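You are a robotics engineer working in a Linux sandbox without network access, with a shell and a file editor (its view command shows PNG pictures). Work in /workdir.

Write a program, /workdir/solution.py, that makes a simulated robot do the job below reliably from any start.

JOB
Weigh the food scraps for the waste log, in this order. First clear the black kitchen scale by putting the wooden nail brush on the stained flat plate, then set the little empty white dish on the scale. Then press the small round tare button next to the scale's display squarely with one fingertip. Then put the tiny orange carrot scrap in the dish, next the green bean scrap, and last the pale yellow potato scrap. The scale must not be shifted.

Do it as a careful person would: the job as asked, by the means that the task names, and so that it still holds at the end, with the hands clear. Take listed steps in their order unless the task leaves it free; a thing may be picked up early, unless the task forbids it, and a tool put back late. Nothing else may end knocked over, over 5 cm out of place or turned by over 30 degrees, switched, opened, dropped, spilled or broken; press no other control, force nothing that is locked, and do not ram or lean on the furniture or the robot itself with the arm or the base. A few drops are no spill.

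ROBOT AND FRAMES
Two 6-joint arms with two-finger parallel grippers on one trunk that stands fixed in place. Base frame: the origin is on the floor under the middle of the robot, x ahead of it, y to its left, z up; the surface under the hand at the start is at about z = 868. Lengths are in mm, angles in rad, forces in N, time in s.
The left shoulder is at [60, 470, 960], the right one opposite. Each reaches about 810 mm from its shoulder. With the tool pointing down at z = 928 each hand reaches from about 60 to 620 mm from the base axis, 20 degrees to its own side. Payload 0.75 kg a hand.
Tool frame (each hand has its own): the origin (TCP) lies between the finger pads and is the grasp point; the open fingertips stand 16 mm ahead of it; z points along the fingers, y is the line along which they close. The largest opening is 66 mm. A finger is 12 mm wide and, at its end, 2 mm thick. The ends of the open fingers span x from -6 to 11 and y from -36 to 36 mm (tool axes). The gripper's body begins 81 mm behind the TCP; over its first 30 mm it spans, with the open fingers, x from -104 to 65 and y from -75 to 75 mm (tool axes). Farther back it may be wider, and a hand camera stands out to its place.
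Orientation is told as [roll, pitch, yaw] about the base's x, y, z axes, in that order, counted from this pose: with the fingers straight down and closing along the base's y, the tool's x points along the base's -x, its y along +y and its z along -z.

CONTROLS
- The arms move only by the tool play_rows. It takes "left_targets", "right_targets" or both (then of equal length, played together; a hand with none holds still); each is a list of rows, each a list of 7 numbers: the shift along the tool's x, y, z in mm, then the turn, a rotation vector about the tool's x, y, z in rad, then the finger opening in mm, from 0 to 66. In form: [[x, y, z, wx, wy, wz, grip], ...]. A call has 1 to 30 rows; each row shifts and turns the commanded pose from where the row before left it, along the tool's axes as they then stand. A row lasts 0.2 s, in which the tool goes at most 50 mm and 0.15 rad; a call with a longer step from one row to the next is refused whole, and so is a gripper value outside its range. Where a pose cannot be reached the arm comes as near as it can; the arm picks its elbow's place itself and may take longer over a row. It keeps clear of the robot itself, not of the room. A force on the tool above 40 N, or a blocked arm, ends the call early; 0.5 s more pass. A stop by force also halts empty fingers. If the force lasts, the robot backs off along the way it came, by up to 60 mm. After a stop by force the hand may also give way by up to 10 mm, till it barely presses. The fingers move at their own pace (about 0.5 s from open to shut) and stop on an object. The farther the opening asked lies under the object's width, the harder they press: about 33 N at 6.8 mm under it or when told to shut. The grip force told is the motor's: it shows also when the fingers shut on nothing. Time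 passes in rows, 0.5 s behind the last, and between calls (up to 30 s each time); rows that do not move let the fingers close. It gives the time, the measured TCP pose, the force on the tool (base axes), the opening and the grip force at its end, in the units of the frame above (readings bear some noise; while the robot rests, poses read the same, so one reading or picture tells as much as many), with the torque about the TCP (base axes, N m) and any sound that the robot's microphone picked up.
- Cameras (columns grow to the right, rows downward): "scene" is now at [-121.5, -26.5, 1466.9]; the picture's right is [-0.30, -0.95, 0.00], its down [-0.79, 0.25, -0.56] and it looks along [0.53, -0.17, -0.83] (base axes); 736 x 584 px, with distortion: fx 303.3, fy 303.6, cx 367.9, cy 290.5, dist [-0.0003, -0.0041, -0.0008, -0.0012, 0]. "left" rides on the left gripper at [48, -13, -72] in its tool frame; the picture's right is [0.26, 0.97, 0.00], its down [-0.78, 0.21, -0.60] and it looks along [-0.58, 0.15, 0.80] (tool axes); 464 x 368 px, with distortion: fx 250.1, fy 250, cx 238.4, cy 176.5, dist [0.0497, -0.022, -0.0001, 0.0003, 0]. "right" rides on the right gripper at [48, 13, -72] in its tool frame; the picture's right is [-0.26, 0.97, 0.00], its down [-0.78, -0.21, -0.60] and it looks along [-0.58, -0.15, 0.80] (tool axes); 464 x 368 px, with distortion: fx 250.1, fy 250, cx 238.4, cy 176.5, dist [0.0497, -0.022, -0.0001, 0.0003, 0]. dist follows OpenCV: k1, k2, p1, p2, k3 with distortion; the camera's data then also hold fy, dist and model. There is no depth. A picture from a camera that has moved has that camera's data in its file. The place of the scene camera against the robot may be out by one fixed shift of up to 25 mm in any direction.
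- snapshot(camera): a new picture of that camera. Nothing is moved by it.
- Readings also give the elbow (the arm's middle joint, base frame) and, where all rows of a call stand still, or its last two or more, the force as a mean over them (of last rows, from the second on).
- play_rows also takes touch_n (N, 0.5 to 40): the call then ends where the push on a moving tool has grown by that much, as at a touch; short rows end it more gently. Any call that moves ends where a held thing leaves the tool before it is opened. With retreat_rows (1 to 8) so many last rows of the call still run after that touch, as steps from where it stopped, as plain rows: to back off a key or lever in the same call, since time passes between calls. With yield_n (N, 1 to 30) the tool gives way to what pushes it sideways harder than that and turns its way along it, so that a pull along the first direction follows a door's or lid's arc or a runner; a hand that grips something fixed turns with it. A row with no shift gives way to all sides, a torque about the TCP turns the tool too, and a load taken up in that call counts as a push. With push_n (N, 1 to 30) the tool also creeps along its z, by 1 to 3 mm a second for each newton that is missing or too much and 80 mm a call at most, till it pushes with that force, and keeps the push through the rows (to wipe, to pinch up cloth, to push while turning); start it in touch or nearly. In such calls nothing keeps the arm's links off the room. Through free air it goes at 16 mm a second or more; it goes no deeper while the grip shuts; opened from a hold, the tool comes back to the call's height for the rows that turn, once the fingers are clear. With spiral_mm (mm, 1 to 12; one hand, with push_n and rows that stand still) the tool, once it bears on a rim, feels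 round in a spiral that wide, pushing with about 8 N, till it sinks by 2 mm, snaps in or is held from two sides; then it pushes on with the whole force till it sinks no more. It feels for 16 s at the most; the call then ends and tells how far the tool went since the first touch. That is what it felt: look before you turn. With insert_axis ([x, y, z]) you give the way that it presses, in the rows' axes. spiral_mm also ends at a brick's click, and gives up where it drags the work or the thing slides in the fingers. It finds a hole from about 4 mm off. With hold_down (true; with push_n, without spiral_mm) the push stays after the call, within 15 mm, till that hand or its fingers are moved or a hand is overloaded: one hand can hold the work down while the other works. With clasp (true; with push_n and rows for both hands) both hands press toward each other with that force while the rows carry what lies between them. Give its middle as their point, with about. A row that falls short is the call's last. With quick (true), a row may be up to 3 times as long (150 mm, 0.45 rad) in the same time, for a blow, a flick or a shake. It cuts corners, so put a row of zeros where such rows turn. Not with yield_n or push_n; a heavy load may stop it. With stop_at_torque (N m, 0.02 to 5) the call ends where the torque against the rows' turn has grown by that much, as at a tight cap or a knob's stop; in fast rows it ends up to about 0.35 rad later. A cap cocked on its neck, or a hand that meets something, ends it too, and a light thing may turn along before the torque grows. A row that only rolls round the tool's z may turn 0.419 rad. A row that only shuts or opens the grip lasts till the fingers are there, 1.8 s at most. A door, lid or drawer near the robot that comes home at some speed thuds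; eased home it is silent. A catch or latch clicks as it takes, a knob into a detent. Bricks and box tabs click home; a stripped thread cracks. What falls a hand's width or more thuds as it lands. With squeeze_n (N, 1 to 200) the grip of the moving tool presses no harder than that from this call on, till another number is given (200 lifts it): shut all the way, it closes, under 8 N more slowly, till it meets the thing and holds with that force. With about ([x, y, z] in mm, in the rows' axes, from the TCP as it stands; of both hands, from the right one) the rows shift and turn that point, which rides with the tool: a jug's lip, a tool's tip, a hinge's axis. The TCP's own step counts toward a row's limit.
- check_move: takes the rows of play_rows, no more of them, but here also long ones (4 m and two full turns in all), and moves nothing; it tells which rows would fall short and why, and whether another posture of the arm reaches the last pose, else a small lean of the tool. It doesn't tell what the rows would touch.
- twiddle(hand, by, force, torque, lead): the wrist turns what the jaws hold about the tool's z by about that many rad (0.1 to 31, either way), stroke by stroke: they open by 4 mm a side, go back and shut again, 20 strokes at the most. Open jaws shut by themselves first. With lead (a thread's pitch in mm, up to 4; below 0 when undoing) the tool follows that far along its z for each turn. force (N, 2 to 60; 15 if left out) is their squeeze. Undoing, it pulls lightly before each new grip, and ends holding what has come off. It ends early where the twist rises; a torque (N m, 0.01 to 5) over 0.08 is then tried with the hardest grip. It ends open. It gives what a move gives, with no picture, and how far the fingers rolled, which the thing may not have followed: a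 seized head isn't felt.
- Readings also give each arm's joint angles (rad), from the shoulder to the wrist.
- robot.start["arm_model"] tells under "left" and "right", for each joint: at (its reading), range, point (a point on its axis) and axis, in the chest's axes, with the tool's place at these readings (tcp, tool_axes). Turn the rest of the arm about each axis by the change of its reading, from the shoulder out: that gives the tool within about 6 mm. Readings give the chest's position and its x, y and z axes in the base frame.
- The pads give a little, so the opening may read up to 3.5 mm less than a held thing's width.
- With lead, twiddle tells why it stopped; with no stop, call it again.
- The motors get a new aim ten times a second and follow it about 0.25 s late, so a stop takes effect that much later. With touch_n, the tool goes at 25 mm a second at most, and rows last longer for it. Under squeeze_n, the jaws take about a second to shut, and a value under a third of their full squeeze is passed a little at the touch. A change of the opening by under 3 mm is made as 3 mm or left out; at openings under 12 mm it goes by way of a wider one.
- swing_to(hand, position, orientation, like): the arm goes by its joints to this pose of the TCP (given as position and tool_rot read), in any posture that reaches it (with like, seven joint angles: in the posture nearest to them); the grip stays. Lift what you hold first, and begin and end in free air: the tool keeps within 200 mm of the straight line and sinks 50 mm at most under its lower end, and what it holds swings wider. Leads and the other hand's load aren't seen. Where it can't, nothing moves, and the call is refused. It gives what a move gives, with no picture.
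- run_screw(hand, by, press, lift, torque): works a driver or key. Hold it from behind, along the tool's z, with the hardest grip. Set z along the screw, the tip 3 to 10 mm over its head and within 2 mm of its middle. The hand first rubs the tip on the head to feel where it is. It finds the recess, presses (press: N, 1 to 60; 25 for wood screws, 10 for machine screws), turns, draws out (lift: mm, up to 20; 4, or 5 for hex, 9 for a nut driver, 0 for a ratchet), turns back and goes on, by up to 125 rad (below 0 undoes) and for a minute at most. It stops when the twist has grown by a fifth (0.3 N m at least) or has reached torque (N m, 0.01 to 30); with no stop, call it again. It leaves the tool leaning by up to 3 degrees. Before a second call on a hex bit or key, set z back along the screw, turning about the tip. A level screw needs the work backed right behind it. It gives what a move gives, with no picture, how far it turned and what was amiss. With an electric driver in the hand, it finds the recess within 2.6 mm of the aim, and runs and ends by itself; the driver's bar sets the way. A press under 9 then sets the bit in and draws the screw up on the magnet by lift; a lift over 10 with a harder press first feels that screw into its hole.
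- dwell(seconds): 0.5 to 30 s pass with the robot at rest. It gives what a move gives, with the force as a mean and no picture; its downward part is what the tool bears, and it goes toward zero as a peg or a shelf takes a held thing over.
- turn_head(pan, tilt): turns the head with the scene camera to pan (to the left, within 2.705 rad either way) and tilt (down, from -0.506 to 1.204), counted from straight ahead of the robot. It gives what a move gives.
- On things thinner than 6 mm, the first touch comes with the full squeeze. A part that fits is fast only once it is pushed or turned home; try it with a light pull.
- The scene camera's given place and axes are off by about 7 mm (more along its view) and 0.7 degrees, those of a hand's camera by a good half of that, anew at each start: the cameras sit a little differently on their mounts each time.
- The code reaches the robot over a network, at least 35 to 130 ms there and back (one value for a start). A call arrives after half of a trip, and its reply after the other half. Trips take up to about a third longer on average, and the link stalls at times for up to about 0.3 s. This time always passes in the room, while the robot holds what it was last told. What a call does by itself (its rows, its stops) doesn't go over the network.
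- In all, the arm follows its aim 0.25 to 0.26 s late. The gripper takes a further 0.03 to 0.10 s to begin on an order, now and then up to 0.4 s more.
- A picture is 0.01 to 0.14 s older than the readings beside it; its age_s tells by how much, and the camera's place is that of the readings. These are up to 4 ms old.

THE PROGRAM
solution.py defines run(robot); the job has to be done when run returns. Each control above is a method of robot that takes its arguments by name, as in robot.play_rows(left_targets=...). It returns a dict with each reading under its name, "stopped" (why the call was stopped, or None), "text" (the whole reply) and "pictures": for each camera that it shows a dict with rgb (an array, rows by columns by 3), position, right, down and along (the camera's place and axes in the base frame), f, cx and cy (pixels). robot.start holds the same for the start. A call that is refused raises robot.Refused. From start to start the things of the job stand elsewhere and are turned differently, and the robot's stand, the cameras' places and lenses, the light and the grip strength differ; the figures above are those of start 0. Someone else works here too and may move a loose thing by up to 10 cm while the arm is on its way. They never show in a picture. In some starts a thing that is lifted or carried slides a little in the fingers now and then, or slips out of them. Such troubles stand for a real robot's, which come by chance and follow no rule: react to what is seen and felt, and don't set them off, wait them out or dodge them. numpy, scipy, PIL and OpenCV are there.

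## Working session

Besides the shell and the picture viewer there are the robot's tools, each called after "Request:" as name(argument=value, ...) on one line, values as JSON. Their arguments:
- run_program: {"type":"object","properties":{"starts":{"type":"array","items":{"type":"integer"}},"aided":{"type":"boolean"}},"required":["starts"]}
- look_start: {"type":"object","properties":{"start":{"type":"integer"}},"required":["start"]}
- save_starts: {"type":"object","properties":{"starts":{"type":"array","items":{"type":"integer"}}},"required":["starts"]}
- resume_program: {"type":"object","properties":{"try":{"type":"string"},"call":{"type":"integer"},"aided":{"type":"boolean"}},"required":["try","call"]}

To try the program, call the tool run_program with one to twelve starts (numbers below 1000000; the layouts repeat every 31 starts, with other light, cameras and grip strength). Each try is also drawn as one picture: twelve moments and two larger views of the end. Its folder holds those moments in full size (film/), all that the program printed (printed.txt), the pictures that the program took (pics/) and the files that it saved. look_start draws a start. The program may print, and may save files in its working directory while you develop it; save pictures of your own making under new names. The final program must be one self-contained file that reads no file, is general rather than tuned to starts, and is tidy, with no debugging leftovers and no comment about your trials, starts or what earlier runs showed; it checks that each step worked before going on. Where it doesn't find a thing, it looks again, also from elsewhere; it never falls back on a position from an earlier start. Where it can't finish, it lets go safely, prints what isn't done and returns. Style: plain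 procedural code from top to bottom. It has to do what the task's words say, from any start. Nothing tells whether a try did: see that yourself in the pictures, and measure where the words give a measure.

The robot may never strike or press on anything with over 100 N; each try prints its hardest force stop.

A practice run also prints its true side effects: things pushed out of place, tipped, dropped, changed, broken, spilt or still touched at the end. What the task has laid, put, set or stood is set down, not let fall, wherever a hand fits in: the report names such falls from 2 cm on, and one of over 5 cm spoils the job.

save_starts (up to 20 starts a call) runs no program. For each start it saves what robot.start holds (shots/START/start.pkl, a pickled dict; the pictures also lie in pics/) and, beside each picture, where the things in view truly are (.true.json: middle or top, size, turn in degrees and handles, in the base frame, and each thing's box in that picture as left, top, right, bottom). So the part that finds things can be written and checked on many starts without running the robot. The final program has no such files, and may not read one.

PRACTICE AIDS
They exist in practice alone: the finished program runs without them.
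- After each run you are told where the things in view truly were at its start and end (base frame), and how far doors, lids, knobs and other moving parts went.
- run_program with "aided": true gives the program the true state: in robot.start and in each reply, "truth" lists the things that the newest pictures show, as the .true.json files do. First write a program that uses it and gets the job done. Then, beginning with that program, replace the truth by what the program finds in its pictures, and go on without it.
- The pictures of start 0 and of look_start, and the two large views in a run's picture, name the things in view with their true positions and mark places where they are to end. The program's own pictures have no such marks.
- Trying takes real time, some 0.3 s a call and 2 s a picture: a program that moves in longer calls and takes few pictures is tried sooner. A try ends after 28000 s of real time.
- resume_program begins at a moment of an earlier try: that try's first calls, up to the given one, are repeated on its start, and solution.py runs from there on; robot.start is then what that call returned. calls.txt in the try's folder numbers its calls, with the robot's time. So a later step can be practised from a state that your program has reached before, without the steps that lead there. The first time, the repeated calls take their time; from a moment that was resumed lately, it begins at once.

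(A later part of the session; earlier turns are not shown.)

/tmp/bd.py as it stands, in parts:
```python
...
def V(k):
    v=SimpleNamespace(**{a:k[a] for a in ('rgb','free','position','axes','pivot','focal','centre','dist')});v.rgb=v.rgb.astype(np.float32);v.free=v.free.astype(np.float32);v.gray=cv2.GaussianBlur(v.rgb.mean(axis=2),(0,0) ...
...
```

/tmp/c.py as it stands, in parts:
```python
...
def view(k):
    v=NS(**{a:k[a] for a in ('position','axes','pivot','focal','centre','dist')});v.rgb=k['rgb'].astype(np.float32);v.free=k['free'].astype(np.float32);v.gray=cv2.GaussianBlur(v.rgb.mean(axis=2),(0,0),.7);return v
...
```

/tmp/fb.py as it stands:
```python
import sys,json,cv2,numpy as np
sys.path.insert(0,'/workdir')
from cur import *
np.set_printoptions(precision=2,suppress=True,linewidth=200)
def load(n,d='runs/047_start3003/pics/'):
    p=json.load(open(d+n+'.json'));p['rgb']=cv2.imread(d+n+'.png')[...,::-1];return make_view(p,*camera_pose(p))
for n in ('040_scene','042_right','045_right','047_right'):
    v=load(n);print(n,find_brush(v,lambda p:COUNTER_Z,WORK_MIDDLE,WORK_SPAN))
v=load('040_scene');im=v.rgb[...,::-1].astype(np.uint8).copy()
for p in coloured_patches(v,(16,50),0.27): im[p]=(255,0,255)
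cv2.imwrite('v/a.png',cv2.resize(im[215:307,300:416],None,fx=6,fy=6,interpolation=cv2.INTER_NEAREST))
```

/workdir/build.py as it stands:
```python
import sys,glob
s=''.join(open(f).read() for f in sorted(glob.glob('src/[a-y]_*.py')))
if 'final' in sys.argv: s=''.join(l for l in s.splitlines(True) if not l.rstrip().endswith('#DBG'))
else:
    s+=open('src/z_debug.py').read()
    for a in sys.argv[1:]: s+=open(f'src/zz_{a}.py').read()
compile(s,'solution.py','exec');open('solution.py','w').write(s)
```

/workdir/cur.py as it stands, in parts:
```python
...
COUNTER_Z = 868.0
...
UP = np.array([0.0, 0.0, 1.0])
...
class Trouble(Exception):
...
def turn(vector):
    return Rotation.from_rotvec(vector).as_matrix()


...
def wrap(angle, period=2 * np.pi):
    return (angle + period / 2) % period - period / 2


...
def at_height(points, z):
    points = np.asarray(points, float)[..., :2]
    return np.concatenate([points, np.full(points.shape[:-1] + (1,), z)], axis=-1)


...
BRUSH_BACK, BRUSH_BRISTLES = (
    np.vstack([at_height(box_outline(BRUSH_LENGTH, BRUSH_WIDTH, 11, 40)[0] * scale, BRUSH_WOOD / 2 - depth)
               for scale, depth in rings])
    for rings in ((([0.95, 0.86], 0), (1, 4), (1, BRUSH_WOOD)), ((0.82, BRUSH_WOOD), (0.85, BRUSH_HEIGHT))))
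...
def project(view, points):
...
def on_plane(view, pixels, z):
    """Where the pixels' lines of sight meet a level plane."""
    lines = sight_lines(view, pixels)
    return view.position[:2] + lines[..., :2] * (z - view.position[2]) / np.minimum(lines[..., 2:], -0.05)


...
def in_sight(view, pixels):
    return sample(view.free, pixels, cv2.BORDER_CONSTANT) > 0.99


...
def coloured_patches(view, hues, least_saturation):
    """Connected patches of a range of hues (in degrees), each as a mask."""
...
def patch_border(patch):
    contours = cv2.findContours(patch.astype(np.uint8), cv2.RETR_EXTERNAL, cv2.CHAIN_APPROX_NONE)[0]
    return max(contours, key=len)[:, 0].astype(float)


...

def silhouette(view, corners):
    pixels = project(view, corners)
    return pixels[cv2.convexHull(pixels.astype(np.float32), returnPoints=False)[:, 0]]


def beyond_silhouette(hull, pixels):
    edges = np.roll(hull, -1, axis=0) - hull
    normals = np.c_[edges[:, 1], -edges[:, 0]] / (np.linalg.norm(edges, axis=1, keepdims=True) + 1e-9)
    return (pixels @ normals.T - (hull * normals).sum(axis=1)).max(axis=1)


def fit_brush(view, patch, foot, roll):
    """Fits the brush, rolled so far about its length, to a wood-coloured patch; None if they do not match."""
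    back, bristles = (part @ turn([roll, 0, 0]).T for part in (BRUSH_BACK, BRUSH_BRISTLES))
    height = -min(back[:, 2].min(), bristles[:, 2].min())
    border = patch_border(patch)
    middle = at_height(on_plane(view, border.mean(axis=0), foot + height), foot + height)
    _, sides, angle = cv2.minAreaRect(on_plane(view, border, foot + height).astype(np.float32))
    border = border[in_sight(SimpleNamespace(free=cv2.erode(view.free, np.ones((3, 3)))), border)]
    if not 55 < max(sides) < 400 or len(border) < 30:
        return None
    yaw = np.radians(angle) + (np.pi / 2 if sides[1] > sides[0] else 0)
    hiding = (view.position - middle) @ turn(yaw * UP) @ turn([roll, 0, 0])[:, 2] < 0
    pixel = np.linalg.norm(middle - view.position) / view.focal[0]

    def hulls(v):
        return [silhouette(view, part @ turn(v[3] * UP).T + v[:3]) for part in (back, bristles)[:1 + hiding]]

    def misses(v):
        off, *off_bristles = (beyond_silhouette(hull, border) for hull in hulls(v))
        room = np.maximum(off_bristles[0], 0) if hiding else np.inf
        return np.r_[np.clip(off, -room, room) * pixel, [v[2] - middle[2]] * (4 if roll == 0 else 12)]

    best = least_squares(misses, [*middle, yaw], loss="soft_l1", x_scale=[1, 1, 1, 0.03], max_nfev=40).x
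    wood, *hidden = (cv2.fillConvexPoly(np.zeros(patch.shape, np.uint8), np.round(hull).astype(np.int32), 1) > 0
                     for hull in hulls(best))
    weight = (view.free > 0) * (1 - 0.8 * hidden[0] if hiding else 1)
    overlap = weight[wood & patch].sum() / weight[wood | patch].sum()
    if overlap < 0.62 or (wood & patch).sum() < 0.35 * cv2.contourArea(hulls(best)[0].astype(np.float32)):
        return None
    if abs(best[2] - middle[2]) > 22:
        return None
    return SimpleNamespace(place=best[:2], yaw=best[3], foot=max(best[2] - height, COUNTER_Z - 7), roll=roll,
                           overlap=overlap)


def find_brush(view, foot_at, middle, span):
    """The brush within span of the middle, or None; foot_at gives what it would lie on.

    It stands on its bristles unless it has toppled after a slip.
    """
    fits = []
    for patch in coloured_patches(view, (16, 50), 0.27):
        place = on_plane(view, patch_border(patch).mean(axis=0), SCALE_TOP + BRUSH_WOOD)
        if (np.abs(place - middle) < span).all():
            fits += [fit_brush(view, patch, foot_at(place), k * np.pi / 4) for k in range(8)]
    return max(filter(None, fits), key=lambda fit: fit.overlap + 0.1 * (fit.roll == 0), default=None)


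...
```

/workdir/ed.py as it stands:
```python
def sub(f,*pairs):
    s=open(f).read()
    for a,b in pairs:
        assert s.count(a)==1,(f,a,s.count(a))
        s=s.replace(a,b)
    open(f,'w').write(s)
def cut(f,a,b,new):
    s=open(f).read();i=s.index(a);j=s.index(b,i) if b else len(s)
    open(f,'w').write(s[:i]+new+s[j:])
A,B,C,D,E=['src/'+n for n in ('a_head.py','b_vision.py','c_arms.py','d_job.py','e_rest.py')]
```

View /workdir/v/a.png

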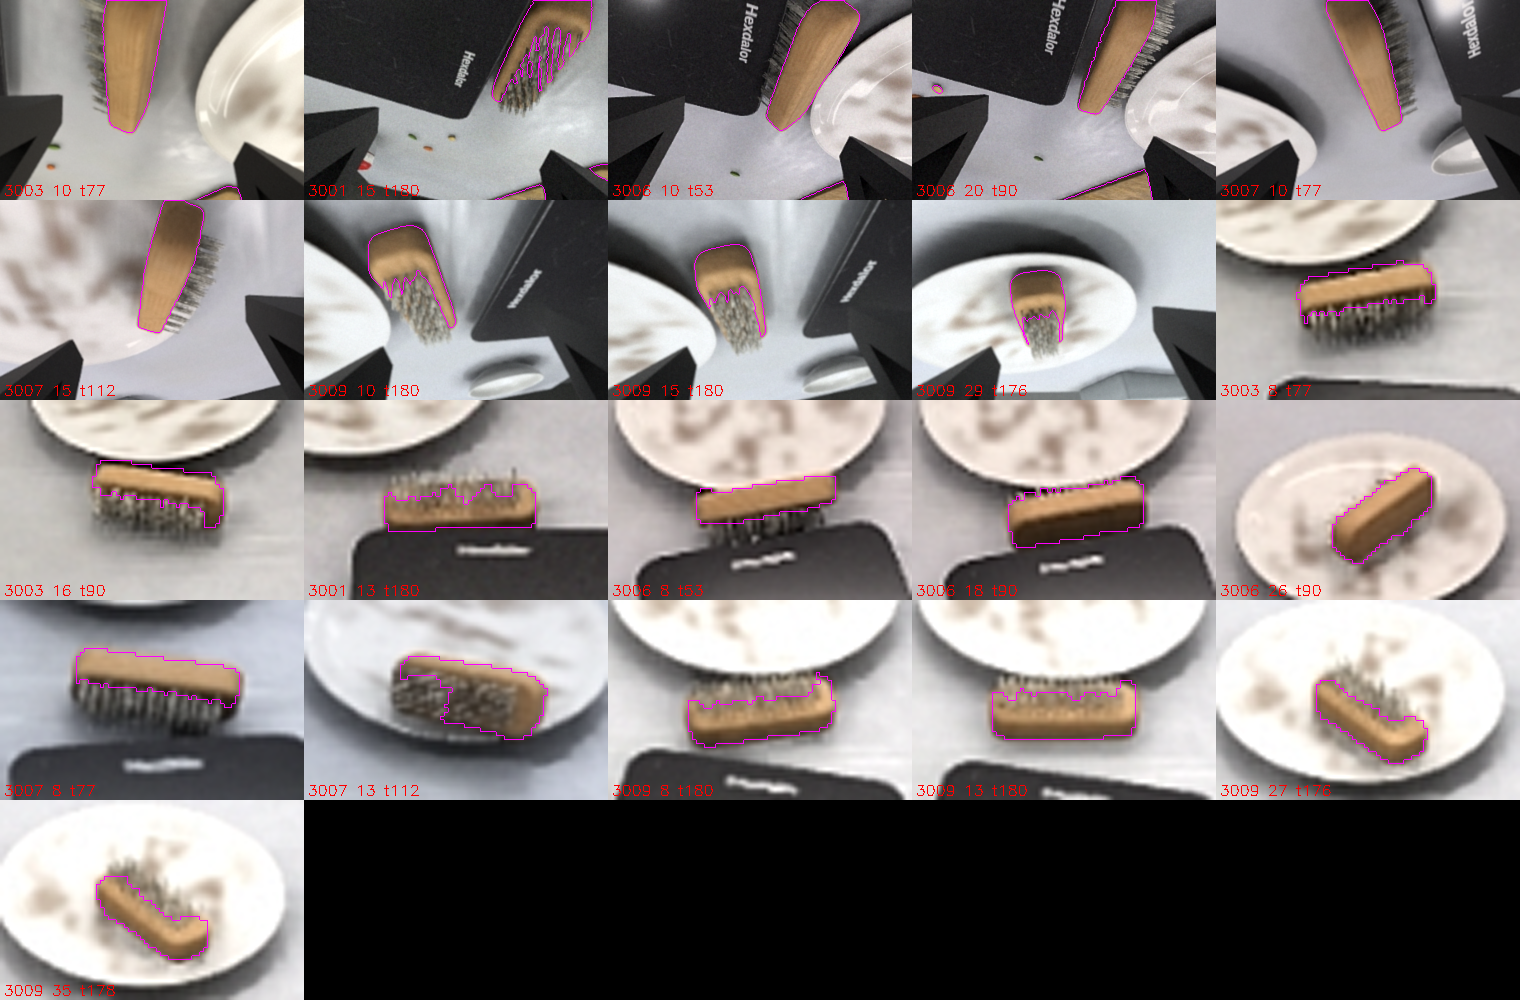

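```bash
cd /workdir; cat > /tmp/b6.py <<'EOF'
import pickle,sys,cv2,numpy as np
sys.path.insert(0,'/workdir');sys.path.insert(0,'/tmp')
from cur import *
from bd import V
np.set_printoptions(precision=1,suppress=True,linewidth=200)
A=[]
for run,i in (('048_start3001',15),('048_start3001',18),('048_start3009',10),('048_start3009',11),('048_start3009',15),('048_start3009',29),('048_start3009',30),('048_start3007',15),('048_start3006',11)):
    k=pickle.load(open(f'runs/{run}/kept.pkl','rb'))[i];v=V(k);t=k['truth']['nail brush'];im=k['rgb'][...,::-1].copy()
    c=np.array(t['centre'])-k['offset'];print(run,i,t,k['offset'],v.position)
    for p in coloured_patches(v,(16,50),0.27): cv2.drawContours(im,cv2.findContours(p.astype(np.uint8),0,1)[0],-1,(255,0,255),1)
    R=turn(np.radians(t['yaw'])*UP)@turn([np.radians(t['tilt']),0,0])
    for part,col in((BRUSH_BACK,(0,255,0)),(BRUSH_BRISTLES,(255,0,0))):
        cv2.polylines(im,[np.round(silhouette(v,(part+8*UP)@R.T+c)).astype(np.int32)],True,col,1)
    A.append(im)
cv2.imwrite('v/a.png',np.vstack([np.hstack(A[i:i+3]) for i in range(0,9,3)]))
EOF
python3 /tmp/b6.py
```

```text
048_start3001 15 {'name': 'nail brush', 'centre': [509.0, -5.0, 885.0], 'size': [95.0, 36.0, 34.0], 'yaw': -86.0, 'tilt': 180, 'foot_top_z': [868.0, 902.0]} [12.3  9.5  0. ] [ 439.1  129.4 1005.5]
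048_start3001 18 {'name': 'nail brush', 'centre': [509.0, -5.0, 885.0], 'size': [95.0, 36.0, 34.0], 'yaw': -86.0, 'tilt': 180, 'foot_top_z': [868.0, 902.0]} [12.3  9.5  0. ] [ 435.2  128.7 1005.9]
048_start3009 10 {'name': 'nail brush', 'centre': [521.0, -64.0, 885.0], 'size': [95.0, 36.0, 34.0], 'yaw': -78.0, 'tilt': 180, 'foot_top_z': [868.0, 902.0]} [-10.1  -8.1   0. ] [ 533.  -209.2  988.9]
048_start3009 11 {'name': 'nail brush', 'centre': [521.0, -64.0, 885.0], 'size': [95.0, 36.0, 34.0], 'yaw': -78.0, 'tilt': 180, 'foot_top_z': [868.0, 902.0]} [-10.1  -8.1   0. ] [ 554.8 -173.7  955.8]
048_start3009 15 {'name': 'nail brush', 'centre': [532.0, -57.0, 885.0], 'size': [95.0, 36.0, 34.0], 'yaw': -90.0, 'tilt': 180, 'foot_top_z': [868.0, 902.0]} [-10.1  -8.1   0. ] [ 533.  -209.8  984.2]
048_start3009 29 {'name': 'nail brush', 'centre': [625.0, -68.0, 894.0], 'size': [95.0, 36.0, 34.0], 'yaw': -143.0, 'tilt': 176, 'foot_top_z': [874.0, 914.0]} [-10.1  -8.1   0. ] [ 492.5 -172.   991.9]
048_start3009 30 {'name': 'nail brush', 'centre': [625.0, -68.0, 894.0], 'size': [95.0, 36.0, 34.0], 'yaw': -143.0, 'tilt': 176, 'foot_top_z': [874.0, 914.0]} [-10.1  -8.1   0. ] [ 535.  -124.8  957. ]
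048_start3007 15 {'name': 'nail brush', 'centre': [562.0, -122.0, 903.0], 'size': [95.0, 36.0, 34.0], 'yaw': -122.0, 'tilt': 112, 'foot_top_z': [870.0, 935.0]} [-13.1  19.8   0. ] [ 545.9 -269.2 1004.9]
048_start3006 11 {'name': 'nail brush', 'centre': [429.0, 8.0, 892.0], 'size': [95.0, 36.0, 34.0], 'yaw': -78.0, 'tilt': 53, 'foot_top_z': [865.0, 918.0]} [-9.1 -4.5  0. ] [413.  124.4 998.2]
```

View /workdir/v/a.png

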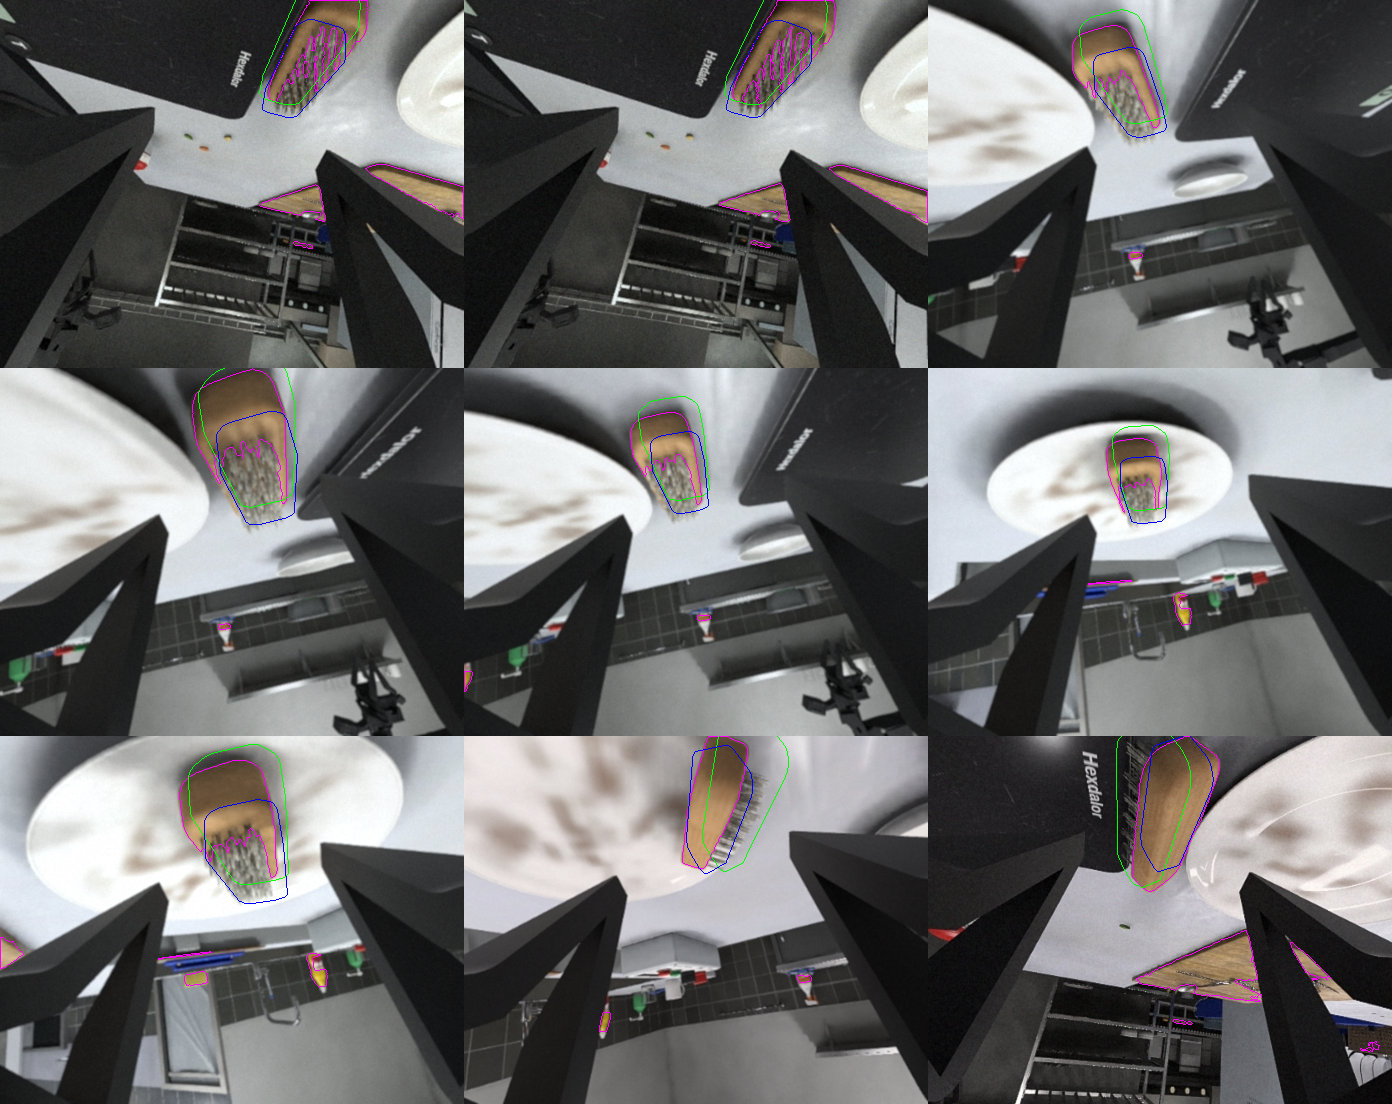

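```bash
cd /workdir; cat > /tmp/e7.py <<'EOF'
from ed import *
sub(B,("""        room = np.maximum(off_bristles[0], 0) if hiding else np.inf
        return np.r_[np.clip(off, -room, room) * pixel, [v[2] - middle[2]] * (4 if roll == 0 else 12)]
""","""        if hiding:
            off = np.maximum(off, -np.maximum(off_bristles[0], 0))
        return np.r_[off * pixel, [v[2] - middle[2]] * (4 if roll == 0 else 12)]
"""))
EOF
PYTHONPATH=.:$PYTHONPATH python3 /tmp/e7.py; python3 build.py final; cp solution.py cur.py; python3 /tmp/b5.py 048
cat > /tmp/b7.py <<'EOF'
import pickle,sys,cv2,numpy as np
sys.path.insert(0,'/workdir');sys.path.insert(0,'/tmp')
src=open('cur.py').read().replace("    if overlap < 0.62 or (wood & patch)","    DBGL.append((roll,overlap,(wood & patch).sum()/cv2.contourArea(hulls(best)[0].astype(np.float32)),best.copy(),hulls(best),middle,yaw))\n    if overlap < 0.62 or (wood & patch)")
DBGL=[];exec(src)
from bd import V
np.set_printoptions(precision=1,suppress=True,linewidth=200)
A=[]
for run,i in (('048_start3001',15),('048_start3001',18),('048_start3009',10),('048_start3009',11),('048_start3009',15),('048_start3009',29),('048_start3009',30),('048_start3007',15),('048_start3006',11)):
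    k=pickle.load(open(f'runs/{run}/kept.pkl','rb'))[i];v=V(k);t=k['truth']['nail brush'];im=k['rgb'][...,::-1].copy()
    c=np.array(t['centre'])-k['offset'];print(run,i,c,t['yaw'],t['tilt']);DBGL.clear()
    find_brush(v,lambda p:COUNTER_Z,c[:2],60)
    for r,ov,fr,b,h,m,y in DBGL:
        print('   %3.0f ov %.2f fr %.2f'%(np.degrees(r),ov,fr),b[:3]-c,'%.0f'%np.degrees(wrap(b[3]-np.radians(t['yaw']),np.pi)),'init',m-c,'%.0f'%np.degrees(wrap(y-np.radians(t['yaw']),np.pi)))
        if abs(r-np.pi)<.1:
            for hh,col in zip(h,((0,255,0),(255,0,0))): cv2.polylines(im,[np.round(hh).astype(np.int32)],True,col,1)
    A.append(im)
cv2.imwrite('v/a.png',np.vstack([np.hstack(A[i:i+3]) for i in range(0,9,3)]))
EOF
python3 /tmp/b7.py
```

```text
3001 13 scene tilt 180 z 885.0 -> [-26.  -4.] yaw 0 foot 886 roll 225 ov 0.80 0.3s
3001 15 left tilt 180 z 885.0 -> [-0. 18.] yaw 4 foot 869 roll 225 ov 0.71 0.4s
3001 18 left tilt 180 z 885.0 -> [-1. 19.] yaw 6 foot 870 roll 225 ov 0.71 0.5s
3003 8 scene tilt 77 z 885.0 -> [14.  4.] yaw -2 foot 868 roll 225 ov 0.82 0.4s
3003 10 left tilt 77 z 885.0 -> [-5.  3.] yaw -2 foot 868 roll 135 ov 0.92 0.4s
3003 13 left tilt 77 z 885.0 -> [-8. 28.] yaw -1 foot 884 roll 90 ov 0.96 0.3s
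3003 16 scene tilt 90 z 886.0 -> [9. 1.] yaw 0 foot 868 roll 90 ov 0.80 0.3s
3006 8 scene tilt 53 z 892.0 -> [ 9. -2.] yaw 1 foot 868 roll 225 ov 0.93 0.3s
3006 10 left tilt 53 z 892.0 -> [2. 8.] yaw -3 foot 884 roll 90 ov 0.95 0.3s
3006 11 left tilt 53 z 892.0 -> [ 8. -7.] yaw -2 foot 864 roll 0 ov 0.89 0.3s
3006 18 scene tilt 90 z 886.0 -> [-29.  -7.] yaw 1 foot 884 roll 0 ov 0.80 0.3s
3006 20 left tilt 90 z 886.0 -> [-3. -3.] yaw 0 foot 868 roll 90 ov 0.97 0.4s
3006 21 left tilt 90 z 886.0 -> [-6.  4.] yaw 0 foot 871 roll 90 ov 0.97 0.4s
3006 26 scene tilt 90 z 892.0 -> [-18. -10.] yaw 6 foot 873 roll 0 ov 0.86 0.3s
3007 8 scene tilt 77 z 885.0 -> [24. -4.] yaw -2 foot 868 roll 225 ov 0.89 0.4s
3007 10 right tilt 77 z 885.0 -> [ 9. -8.] yaw 1 foot 872 roll 90 ov 0.95 0.4s
3007 11 right tilt 77 z 885.0 -> [10.  1.] yaw 2 foot 868 roll 270 ov 0.90 0.4s
3007 13 scene tilt 112 z 903.0 -> [14. -3.] yaw 19 foot 874 roll 0 ov 0.64 0.3s
3007 15 right tilt 112 z 903.0 -> [12.  1.] yaw -6 foot 874 roll 270 ov 0.93 0.4s
3007 18 right tilt 112 z 903.0 -> [17.  0.] yaw 4 foot 874 roll 90 ov 0.84 0.3s
3009 8 scene tilt 180 z 885.0 -> [ 3. -0.] yaw 1 foot 868 roll 180 ov 0.76 0.4s
3009 10 right tilt 180 z 885.0 -> None 0.4s
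3009 11 right tilt 180 z 885.0 -> [3. 8.] yaw -0 foot 861 roll 0 ov 0.63 0.4s
3009 13 scene tilt 180 z 885.0 -> [-14.   0.] yaw 2 foot 866 roll 0 ov 0.71 0.2s
3009 15 right tilt 180 z 885.0 -> None 0.3s
3009 18 right tilt 180 z 885.0 -> [7. 9.] yaw 2 foot 869 roll 180 ov 0.84 0.3s
3009 27 scene tilt 176 z 894.0 -> [-36.  -4.] yaw 15 foot 874 roll 45 ov 0.68 0.3s
3009 29 right tilt 176 z 894.0 -> [15.  3.] yaw -1 foot 875 roll 180 ov 0.86 0.2s
3009 30 right tilt 176 z 894.0 -> [12.  0.] yaw -1 foot 861 roll 0 ov 0.71 0.3s
3009 35 scene tilt 178 z 893.0 -> [-20.   1.] yaw 4 foot 874 roll 225 ov 0.77 0.2s
{'name': 'nail brush', 'centre': [633.0, -71.0, 893.0], 'size': [95.0, 36.0, 34.0], 'yaw': -144.0, 'tilt': 178, 'foot_top_z': [874.0, 912.0]}
048_start3001 15 [496.7 -14.5 885. ] -86.0 180
     0 ov 0.61 fr 0.62 [ 19.3 -20.2 -39.6] -1 init [-0.6 29.6  8. ] 2
    45 ov 0.60 fr 0.34 [-1.8 37.4  4.3] -14 init [-2.3 33.2 11.5] 2
    90 ov 0.52 fr 0.56 [ 1.4  9.4 -0.3] -5 init [ 3.  22.5  1. ] 2
   135 ov 0.27 fr 0.38 [ 1.6 20.8  0.6] -18 init [ 3.3 21.8  0.3] 2
   180 ov 0.64 fr 0.46 [ 6.  12.8 -7. ] -1 init [ 7.6 13.4 -8. ] 2
   225 ov 0.71 fr 0.47 [-0.3 17.9  1.1] 4 init [ 3.3 21.8  0.3] 2
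   270 ov 0.46 fr 0.38 [-1.1 22.1  0.7] 7 init [ 3.  22.5  1. ] 2
   315 ov 0.61 fr 0.60 [ 13.8 -13.8 -29.4] 1 init [-2.3 33.2 11.5] 2
048_start3001 18 [496.7 -14.5 885. ] -86.0 180
     0 ov 0.64 fr 0.70 [ 16.  -22.9 -38.7] -12 init [ 0.7 23.7  8. ] 2
    45 ov 0.62 fr 0.50 [-0.8 21.5 -0.6] -9 init [-1.3 27.4 11.5] 2
    90 ov 0.60 fr 0.69 [ 11.6  -8.7 -16.5] -10 init [ 4.5 16.3  1. ] 2
   135 ov 0.65 fr 0.57 [ 1.2  7.1 -0.9] -4 init [ 4.9 15.6  0.3] 2
   180 ov 0.63 fr 0.46 [ 3.5 19.4  0.8] -1 init [ 9.5  6.8 -8. ] 2
   225 ov 0.71 fr 0.50 [-1.  18.9  2.3] 6 init [ 4.9 15.6  0.3] 2
   270 ov 0.63 fr 0.57 [  2.5   4.9 -16.6] -5 init [ 4.5 16.3  1. ] 2
   315 ov 0.61 fr 0.61 [  6.6 -11.8 -28.1] -12 init [-1.3 27.4 11.5] 2
048_start3009 10 [531.1 -55.9 885. ] -78.0 180
     0 ov 0.55 fr 0.61 [ -4.   16.2 -20.1] 32 init [  8.8 -27.5   8. ] -1
    45 ov 0.56 fr 0.63 [ 7.7 -1.9  5.9] -3 init [  8.5 -32.1  11.5] -1
    90 ov 0.52 fr 0.53 [-5.6 -6.9  0.6] 28 init [  9.3 -18.3   1. ] -1
   135 ov 0.19 fr 0.40 [  6.3 -18.6   1. ] 25 init [  9.3 -17.4   0.3] -1
   180 ov 0.33 fr 0.43 [ 12.  -16.1  -4.6] 1 init [ 9.9 -6.5 -8. ] -1
   225 ov 0.43 fr 0.37 [ 11.6 -29.6   4.7] -4 init [  9.3 -17.4   0.3] -1
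   270 ov 0.52 fr 0.63 [3.5 2.3 0.8] 3 init [  9.3 -18.3   1. ] -1
   315 ov 0.62 fr 0.66 [ 6.4  9.1 -6.2] -0 init [  8.5 -32.1  11.5] -1
048_start3009 11 [531.1 -55.9 885. ] -78.0 180
     0 ov 0.63 fr 0.68 [ 3.2  7.8 -8.8] -0 init [  9.7 -34.6   8. ] -0
    45 ov 0.26 fr 0.14 [ 42.8 -58.6   9.9] 53 init [ 10.5 -39.3  11.5] -0
    90 ov 0.51 fr 0.51 [ 16.4 -19.4  24.3] -14 init [  8.1 -25.4   1. ] -0
   135 ov 0.20 fr 0.33 [  7.3 -24.2   1.9] 23 init [  8.  -24.4   0.3] -0
   180 ov 0.32 fr 0.34 [  8.2 -23.1  -1.6] 2 init [  6.1 -13.4  -8. ] -0
   225 ov 0.60 fr 0.27 [ 11.7 -32.9   1.6] -2 init [  8.  -24.4   0.3] -0
   270 ov 0.43 fr 0.57 [ 1.3 -1.   1.6] 8 init [  8.1 -25.4   1. ] -0
   315 ov 0.61 fr 0.64 [ 2.1  3.4 -5.8] 1 init [ 10.5 -39.3  11.5] -0
048_start3009 15 [542.1 -48.9 885. ] -90.0 180
     0 ov 0.61 fr 0.65 [ 7.9 10.7 -6.1] 0 init [  3.7 -29.4   8. ] 1
    45 ov 0.55 fr 0.60 [8.7 0.9 2.1] -2 init [  3.2 -34.4  11.5] 1
    90 ov 0.12 fr 0.25 [ -7.2 -37.6  18.2] 63 init [  4.7 -19.3   1. ] 1
   135 ov 0.16 fr 0.38 [  4.2 -20.8   0.8] 27 init [  4.8 -18.3   0.3] 1
   180 ov 0.21 fr 0.41 [  7.2 -20.7  -3.5] 1 init [ 5.9 -6.3 -8. ] 1
   225 ov 0.25 fr 0.32 [  4.9 -34.2   2.3] -8 init [  4.8 -18.3   0.3] 1
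   270 ov 0.44 fr 0.52 [  3.9 -10.7   0.8] 6 init [  4.7 -19.3   1. ] 1
   315 ov 0.58 fr 0.61 [ 6.4  5.7 -2.2] 1 init [  3.2 -34.4  11.5] 1
048_start3009 29 [635.1 -59.9 894. ] -143.0 176
     0 ov 0.69 fr 0.74 [16.2  4.3 -9.2] -1 init [ -6.5 -12.5  -1. ] -1
    45 ov 0.62 fr 0.67 [10.2 -2.1 -3.4] -3 init [-11.3 -16.    2.5] -1
    90 ov 0.45 fr 0.61 [16.5  2.4 -6.6] -13 init [ 3.2 -5.4 -8. ] -1
   135 ov 0.67 fr 0.68 [11.5  1.6 -6.6] 4 init [ 4.1 -4.7 -8.7] -1
   180 ov 0.85 fr 0.73 [ 15.8   4.1 -11.1] -1 init [ 15.6   3.6 -17. ] -1
   225 ov 0.67 fr 0.68 [12.7  0.9 -7.2] -5 init [ 4.1 -4.7 -8.7] -1
   270 ov 0.29 fr 0.27 [ -5.1 -49.2   8.5] -85 init [ 3.2 -5.4 -8. ] -1
   315 ov 0.62 fr 0.67 [ 8.5  0.8 -3.5] 1 init [-11.3 -16.    2.5] -1
048_start3009 30 [635.1 -59.9 894. ] -143.0 176
     0 ov 0.71 fr 0.76 [11.7  0.2 -9.9] -1 init [-18.8 -17.8  -1. ] 1
    45 ov 0.00 fr nan [-151.9 -137.4    2.5] 23 init [-23.2 -20.4   2.5] 1
    90 ov 0.56 fr 0.50 [-11.9   9.   -7.3] 46 init [ -9.9 -12.6  -8. ] 1
   135 ov 0.22 fr 0.38 [-12.9 -15.7  -6.5] 17 init [ -9.  -12.1  -8.7] 1
   180 ov 0.31 fr 0.39 [-13.4 -16.9  -7.8] 2 init [  1.6  -6.  -17. ] 1
   225 ov 0.15 fr 0.22 [-26.8 -26.7  13.6] -36 init [ -9.  -12.1  -8.7] 1
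   270 ov 0.50 fr 0.60 [-1.  -4.5 -7.9] 6 init [ -9.9 -12.6  -8. ] 1
   315 ov 0.67 fr 0.72 [ 8.4  0.1 -8.3] 0 init [-23.2 -20.4   2.5] 1
048_start3007 15 [ 575.1 -141.8  903. ] -122.0 112
     0 ov 0.77 fr 0.89 [ 19.1  35.  -36.2] -6 init [  4.4  -6.1 -10. ] -5
    45 ov 0.74 fr 0.82 [ 17.8  23.5 -25.8] -10 init [ 3.3 -9.9 -6.5] -5
    90 ov 0.91 fr 0.96 [ 16.8  14.4 -18.9] -7 init [  6.5   1.4 -17. ] -5
   135 ov 0.90 fr 0.96 [ 13.5  14.5 -17.2] -3 init [  6.7   2.2 -17.7] -5
   180 ov 0.58 fr 0.76 [ 17.2  13.6 -23. ] -3 init [  9.1  11.2 -26. ] -5
   225 ov 0.32 fr 0.49 [ 2.6 -6.1 -5.8] -20 init [  6.7   2.2 -17.7] -5
   270 ov 0.92 fr 0.91 [ 14.5   9.2 -16.5] -7 init [  6.5   1.4 -17. ] -5
   315 ov 0.89 fr 0.94 [ 13.2  13.7 -15.1] -4 init [ 3.3 -9.9 -6.5] -5
048_start3006 11 [438.1  12.5 892. ] -78.0 53
     0 ov 0.89 fr 0.96 [ 8.1 -6.7 -3. ] -2 init [ 3.7 13.   1. ] -1
    45 ov 0.94 fr 0.97 [ 8.7 -1.6  2.6] -0 init [ 2.8 16.3  4.5] -1
    90 ov 0.82 fr 0.85 [-2.5 12.5 25.9] -9 init [ 5.7  6.4 -6. ] -1
   135 ov 0.84 fr 0.95 [ 7.3 -5.8 -3.8] -5 init [ 5.9  5.8 -6.7] -1
   180 ov 0.84 fr 0.92 [ 8.7 -3.2 -0.8] -0 init [  8.1  -2.  -15. ] -1
   225 ov 0.95 fr 1.00 [ 7.5 -2.1  0.8] 1 init [ 5.9  5.8 -6.7] -1
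   270 ov 0.80 fr 0.91 [-1.  10.2 23.4] -7 init [ 5.7  6.4 -6. ] -1
   315 ov 0.87 fr 0.93 [ 5.8 -4.6 -0.3] -4 init [ 2.8 16.3  4.5] -1<string>:396: RuntimeWarning: invalid value encountered in divide
```

```bash
cd /workdir; cat > /tmp/e8.py <<'EOF'
from ed import *
sub(B,("""    border = patch_border(patch)
    middle = at_height(on_plane(view, border.mean(axis=0), foot + height), foot + height)
    _, sides, angle = cv2.minAreaRect(on_plane(view, border, foot + height).astype(np.float32))
    border = border[in_sight(SimpleNamespace(free=cv2.erode(view.free, np.ones((3, 3)))), border)]
""","""    border = patch_border(patch)
    middle, sides, angle = cv2.minAreaRect(on_plane(view, border, foot + height).astype(np.float32))
    middle = at_height(middle, foot + height)
    border = border[in_sight(SimpleNamespace(free=cv2.erode(view.free, np.ones((3, 3)))), border)
                    & (beyond_hull(convex_hull(border), border) > -3)]
"""),
("""def silhouette(view, corners):
    pixels = project(view, corners)
    return""","""def convex_hull(pixels):
    return"""),
("def beyond_silhouette","def beyond_hull"),("(beyond_silhouette(hull, border)","(beyond_hull(hull, border)"),
("[silhouette(view, part @ turn(v[3] * UP).T + v[:3]) for part in (back, bristles)[:1 + hiding]]","[convex_hull(project(view, part @ turn(v[3] * UP).T + v[:3])) for part in (back, bristles)[:1 + hiding]]"),
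)
EOF
PYTHONPATH=.:$PYTHONPATH python3 /tmp/e8.py; python3 build.py final; cp solution.py cur.py; python3 /tmp/b5.py 048; python3 /tmp/b7.py | grep -E "^0|  180 "
```

```text
3001 13 scene tilt 180 z 885.0 -> [-26.  -4.] yaw 0 foot 886 roll 225 ov 0.79 0.4s
3001 15 left tilt 180 z 885.0 -> [ 8. -3.] yaw 1 foot 868 roll 180 ov 0.83 0.3s
3001 18 left tilt 180 z 885.0 -> [ 8. -3.] yaw 1 foot 868 roll 180 ov 0.85 0.2s
3003 8 scene tilt 77 z 885.0 -> [15.  4.] yaw -3 foot 868 roll 225 ov 0.83 0.3s
3003 10 left tilt 77 z 885.0 -> [-5.  3.] yaw -2 foot 868 roll 135 ov 0.92 0.3s
3003 13 left tilt 77 z 885.0 -> [-8.  6.] yaw -2 foot 869 roll 135 ov 0.87 0.3s
3003 16 scene tilt 90 z 886.0 -> [16. -1.] yaw -8 foot 868 roll 225 ov 0.80 0.2s
3006 8 scene tilt 53 z 892.0 -> [ 9. -2.] yaw 1 foot 868 roll 225 ov 0.93 0.3s
3006 10 left tilt 53 z 892.0 -> [10. -3.] yaw 1 foot 873 roll 225 ov 0.95 0.3s
3006 11 left tilt 53 z 892.0 -> [ 8. -7.] yaw -2 foot 864 roll 0 ov 0.89 0.3s
3006 18 scene tilt 90 z 886.0 -> [-29.  -7.] yaw 1 foot 884 roll 0 ov 0.78 0.3s
3006 20 left tilt 90 z 886.0 -> [-3. -3.] yaw 0 foot 868 roll 90 ov 0.97 0.4s
3006 21 left tilt 90 z 886.0 -> [-6.  4.] yaw 0 foot 872 roll 90 ov 0.97 0.3s
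3006 26 scene tilt 90 z 892.0 -> [-18. -10.] yaw 6 foot 873 roll 0 ov 0.86 0.3s
3007 8 scene tilt 77 z 885.0 -> [13.  1.] yaw -2 foot 868 roll 45 ov 0.88 0.4s
3007 10 right tilt 77 z 885.0 -> [ 9. -9.] yaw 0 foot 873 roll 90 ov 0.96 0.3s
3007 11 right tilt 77 z 885.0 -> [10. -1.] yaw 2 foot 869 roll 90 ov 0.89 0.4s
3007 13 scene tilt 112 z 903.0 -> [15. -3.] yaw 17 foot 874 roll 0 ov 0.64 0.3s
3007 15 right tilt 112 z 903.0 -> [12.  1.] yaw -6 foot 874 roll 270 ov 0.93 0.2s
3007 18 right tilt 112 z 903.0 -> [17.  0.] yaw 4 foot 874 roll 90 ov 0.84 0.2s
3009 8 scene tilt 180 z 885.0 -> [ 3. -0.] yaw 1 foot 868 roll 180 ov 0.76 0.3s
3009 10 right tilt 180 z 885.0 -> [7. 9.] yaw -0 foot 869 roll 180 ov 0.85 0.2s
3009 11 right tilt 180 z 885.0 -> [4. 3.] yaw -0 foot 861 roll 0 ov 0.65 0.4s
3009 13 scene tilt 180 z 885.0 -> [-13.  -0.] yaw -0 foot 867 roll 0 ov 0.73 0.3s
3009 15 right tilt 180 z 885.0 -> [7. 1.] yaw -2 foot 869 roll 225 ov 0.67 0.3s
3009 18 right tilt 180 z 885.0 -> [7. 1.] yaw -2 foot 869 roll 225 ov 0.66 0.2s
3009 27 scene tilt 176 z 894.0 -> [6. 4.] yaw 4 foot 874 roll 180 ov 0.73 0.3s
3009 29 right tilt 176 z 894.0 -> [14.  3.] yaw -1 foot 875 roll 180 ov 0.86 0.3s
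3009 30 right tilt 176 z 894.0 -> [ 7. -2.] yaw -1 foot 864 roll 0 ov 0.72 0.3s
3009 35 scene tilt 178 z 893.0 -> [-10.   9.] yaw 4 foot 874 roll 225 ov 0.74 0.3s
{'name': 'nail brush', 'centre': [633.0, -71.0, 893.0], 'size': [95.0, 36.0, 34.0], 'yaw': -144.0, 'tilt': 178, 'foot_top_z': [874.0, 912.0]}
048_start3001 15 [496.7 -14.5 885. ] -86.0 180
   180 ov 0.83 fr 0.62 [ 7.7 -2.5 -8.4] 1 init [ 9.1 -5.8 -8. ] 2
048_start3001 18 [496.7 -14.5 885. ] -86.0 180
   180 ov 0.85 fr 0.68 [ 8.  -2.6 -8.5] 1 init [ 9.5 -5.9 -8. ] 2
048_start3009 10 [531.1 -55.9 885. ] -78.0 180
   180 ov 0.85 fr 0.69 [ 7.3  8.6 -7.1] -0 init [ 8.4 19.3 -8. ] -1
048_start3009 11 [531.1 -55.9 885. ] -78.0 180
   180 ov 0.33 fr 0.35 [  8.3 -22.7  -2. ] 2 init [ 2.6 14.6 -8. ] -0
048_start3009 15 [542.1 -48.9 885. ] -90.0 180
   180 ov 0.13 fr 0.37 [  4.7 -27.3   2.9] -0 init [ 9.2 20.2 -8. ] 1
048_start3009 29 [635.1 -59.9 894. ] -143.0 176
   180 ov 0.85 fr 0.73 [ 15.2   3.7 -10.5] -1 init [ 27.   12.4 -17. ] -1
048_start3009 30 [635.1 -59.9 894. ] -143.0 176
   180 ov 0.00 fr nan [-238.4 -159.6  -17. ] 5 init [ 25.6   7.5 -17. ] 1
048_start3007 15 [ 575.1 -141.8  903. ] -122.0 112
   180 ov 0.72 fr 0.79 [ 13.1  22.8 -24.7] -5 init [ 23.5  32.7 -26. ] -5
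048_start3006 11 [438.1  12.5 892. ] -78.0 53
   180 ov 0.84 fr 0.91 [ 8.7 -2.7  0.1] 0 init [ 15.  -34.4 -15. ] -1<string>:396: RuntimeWarning: invalid value encountered in divide
```

```bash
cd /workdir; cat > /tmp/e9.py <<'EOF'
from ed import *
cut(B,'def convex_hull','def find_brush','''def convex_hull(pixels):
    return pixels[cv2.convexHull(pixels.astype(np.float32), returnPoints=False)[:, 0]]


def beyond_hull(hull, pixels):
    edges = np.roll(hull, -1, axis=0) - hull
    normals = np.c_[edges[:, 1], -edges[:, 0]] / (np.linalg.norm(edges, axis=1, keepdims=True) + 1e-9)
    return (pixels @ normals.T - (hull * normals).sum(axis=1)).max(axis=1)


def fit_brush(view, patch, foot, roll):
    """Fits the brush, rolled so far about its length, to a wood-coloured patch; None if they do not match."""
    back, bristles = (part @ turn([roll, 0, 0]).T for part in (BRUSH_BACK, BRUSH_BRISTLES))
    level = foot - min(back[:, 2].min(), bristles[:, 2].min())
    border = patch_border(patch)
    place, sides, angle = cv2.minAreaRect(on_plane(view, border, level).astype(np.float32))
    border = border[in_sight(SimpleNamespace(free=cv2.erode(view.free, np.ones((3, 3)))), border)
                    & (beyond_hull(convex_hull(border), border) > -3)]
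    if not 55 < max(sides) < 400 or len(border) < 30:
        return None
    pixel = np.linalg.norm(at_height(place, level) - view.position) / view.focal[0]

    def silhouette(part, v):
        return convex_hull(project(view, part @ turn(v[3] * UP).T + v[:3]))

    def misses(v):
        return np.r_[beyond_hull(silhouette(back, v), border) * pixel, [v[2] - level] * (4 if roll == 0 else 12)]

    guess = [*on_plane(view, border.mean(axis=0), level), level, np.radians(angle + 90 * (sides[1] > sides[0]))]
    best = least_squares(misses, guess, loss="soft_l1", x_scale=[1, 1, 1, 0.03], max_nfev=40).x
    wood, hidden = (cv2.fillConvexPoly(np.zeros(patch.shape, np.uint8), np.round(silhouette(part, best)).astype(np.int32), 1) > 0
                    for part in (back, bristles))
    hiding = (view.position - best[:3]) @ turn(best[3] * UP) @ bristles.mean(axis=0) > 0
    weight = (view.free > 0) * (1 - 0.8 * hiding * hidden)
    overlap = weight[wood & patch].sum() / weight[wood | patch].sum()
    if overlap < 0.62 or (wood & patch).sum() < 0.35 * cv2.contourArea(silhouette(back, best).astype(np.float32)):
        return None
    if abs(best[2] - level) > 22:
        return None
    return SimpleNamespace(place=best[:2], yaw=best[3], foot=max(foot + best[2] - level, COUNTER_Z - 7), roll=roll,
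                           overlap=overlap)


''')
EOF
PYTHONPATH=.:$PYTHONPATH python3 /tmp/e9.py; python3 build.py final; cp solution.py cur.py; python3 /tmp/b5.py 048; python3 /tmp/fb.py
```

```text
3001 13 scene tilt 180 z 885.0 -> [-26.  -4.] yaw 0 foot 886 roll 225 ov 0.79 0.4s
3001 15 left tilt 180 z 885.0 -> [ 8. -3.] yaw 1 foot 865 roll 180 ov 0.83 0.3s
3001 18 left tilt 180 z 885.0 -> [ 8. -4.] yaw 1 foot 865 roll 180 ov 0.86 0.2s
3003 8 scene tilt 77 z 885.0 -> [14.  4.] yaw -2 foot 868 roll 225 ov 0.82 0.3s
3003 10 left tilt 77 z 885.0 -> [  0. -13.] yaw -3 foot 861 roll 135 ov 0.89 0.3s
3003 13 left tilt 77 z 885.0 -> [-8. 27.] yaw -1 foot 883 roll 90 ov 0.96 0.3s
3003 16 scene tilt 90 z 886.0 -> [16. -1.] yaw -8 foot 868 roll 225 ov 0.80 0.3s
3006 8 scene tilt 53 z 892.0 -> [ 9. -2.] yaw 1 foot 868 roll 225 ov 0.93 0.3s
3006 10 left tilt 53 z 892.0 -> [2. 8.] yaw -3 foot 884 roll 90 ov 0.95 0.2s
3006 11 left tilt 53 z 892.0 -> [ 8. -7.] yaw -2 foot 864 roll 0 ov 0.89 0.2s
3006 18 scene tilt 90 z 886.0 -> [-29.  -7.] yaw 1 foot 884 roll 0 ov 0.80 0.3s
3006 20 left tilt 90 z 886.0 -> [-2. -4.] yaw 1 foot 867 roll 90 ov 0.97 0.3s
3006 21 left tilt 90 z 886.0 -> [-6.  4.] yaw 0 foot 871 roll 90 ov 0.97 0.3s
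3006 26 scene tilt 90 z 892.0 -> [-18. -10.] yaw 6 foot 873 roll 0 ov 0.86 0.3s
3007 8 scene tilt 77 z 885.0 -> [24. -4.] yaw -2 foot 868 roll 225 ov 0.89 0.3s
3007 10 right tilt 77 z 885.0 -> [ 9. -8.] yaw 0 foot 872 roll 90 ov 0.95 0.3s
3007 11 right tilt 77 z 885.0 -> [10. -0.] yaw 2 foot 869 roll 90 ov 0.90 0.3s
3007 13 scene tilt 112 z 903.0 -> [15. -3.] yaw 17 foot 874 roll 0 ov 0.64 0.3s
3007 15 right tilt 112 z 903.0 -> [15. 12.] yaw -7 foot 868 roll 270 ov 0.92 0.2s
3007 18 right tilt 112 z 903.0 -> [17.  0.] yaw 4 foot 874 roll 90 ov 0.84 0.2s
3009 8 scene tilt 180 z 885.0 -> [1. 2.] yaw 2 foot 868 roll 180 ov 0.76 0.3s
3009 10 right tilt 180 z 885.0 -> [7. 9.] yaw -0 foot 869 roll 180 ov 0.85 0.2s
3009 11 right tilt 180 z 885.0 -> [4. 4.] yaw 0 foot 869 roll 180 ov 0.86 0.3s
3009 13 scene tilt 180 z 885.0 -> [-16.   4.] yaw 11 foot 867 roll 0 ov 0.71 0.3s
3009 15 right tilt 180 z 885.0 -> [7. 9.] yaw 1 foot 869 roll 180 ov 0.85 0.2s
3009 18 right tilt 180 z 885.0 -> [7. 9.] yaw 2 foot 869 roll 180 ov 0.84 0.2s
3009 27 scene tilt 176 z 894.0 -> [-35.  -4.] yaw 15 foot 874 roll 45 ov 0.68 0.3s
3009 29 right tilt 176 z 894.0 -> [15.  4.] yaw -0 foot 874 roll 180 ov 0.84 0.3s
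3009 30 right tilt 176 z 894.0 -> [ 9. -1.] yaw -1 foot 876 roll 180 ov 0.88 0.3s
3009 35 scene tilt 178 z 893.0 -> [2. 4.] yaw -2 foot 874 roll 180 ov 0.74 0.3s
{'name': 'nail brush', 'centre': [633.0, -71.0, 893.0], 'size': [95.0, 36.0, 34.0], 'yaw': -144.0, 'tilt': 178, 'foot_top_z': [874.0, 912.0]}
040_scene namespace(place=array([441.09,  51.72]), yaw=np.float64(1.510990763351625), foot=np.float64(867.9803183989112), roll=3.9269908169872414, overlap=np.float64(0.8310858765081618))
042_right namespace(place=array([ 649.63, -393.29]), yaw=np.float64(2.619675619655896), foot=np.float64(867.8998227541083), roll=1.5707963267948966, overlap=np.float64(0.7432527575686458))
045_right namespace(place=array([ 619.09, -404.36]), yaw=np.float64(2.732022870300101), foot=np.float64(864.9259954701383), roll=0.0, overlap=np.float64(0.7380165289256199))
047_right namespace(place=array([ 624.08, -424.  ]), yaw=np.float64(2.025686480617937), foot=np.float64(874.802578640626), roll=0.0, overlap=np.float64(0.6968864468864469))
```

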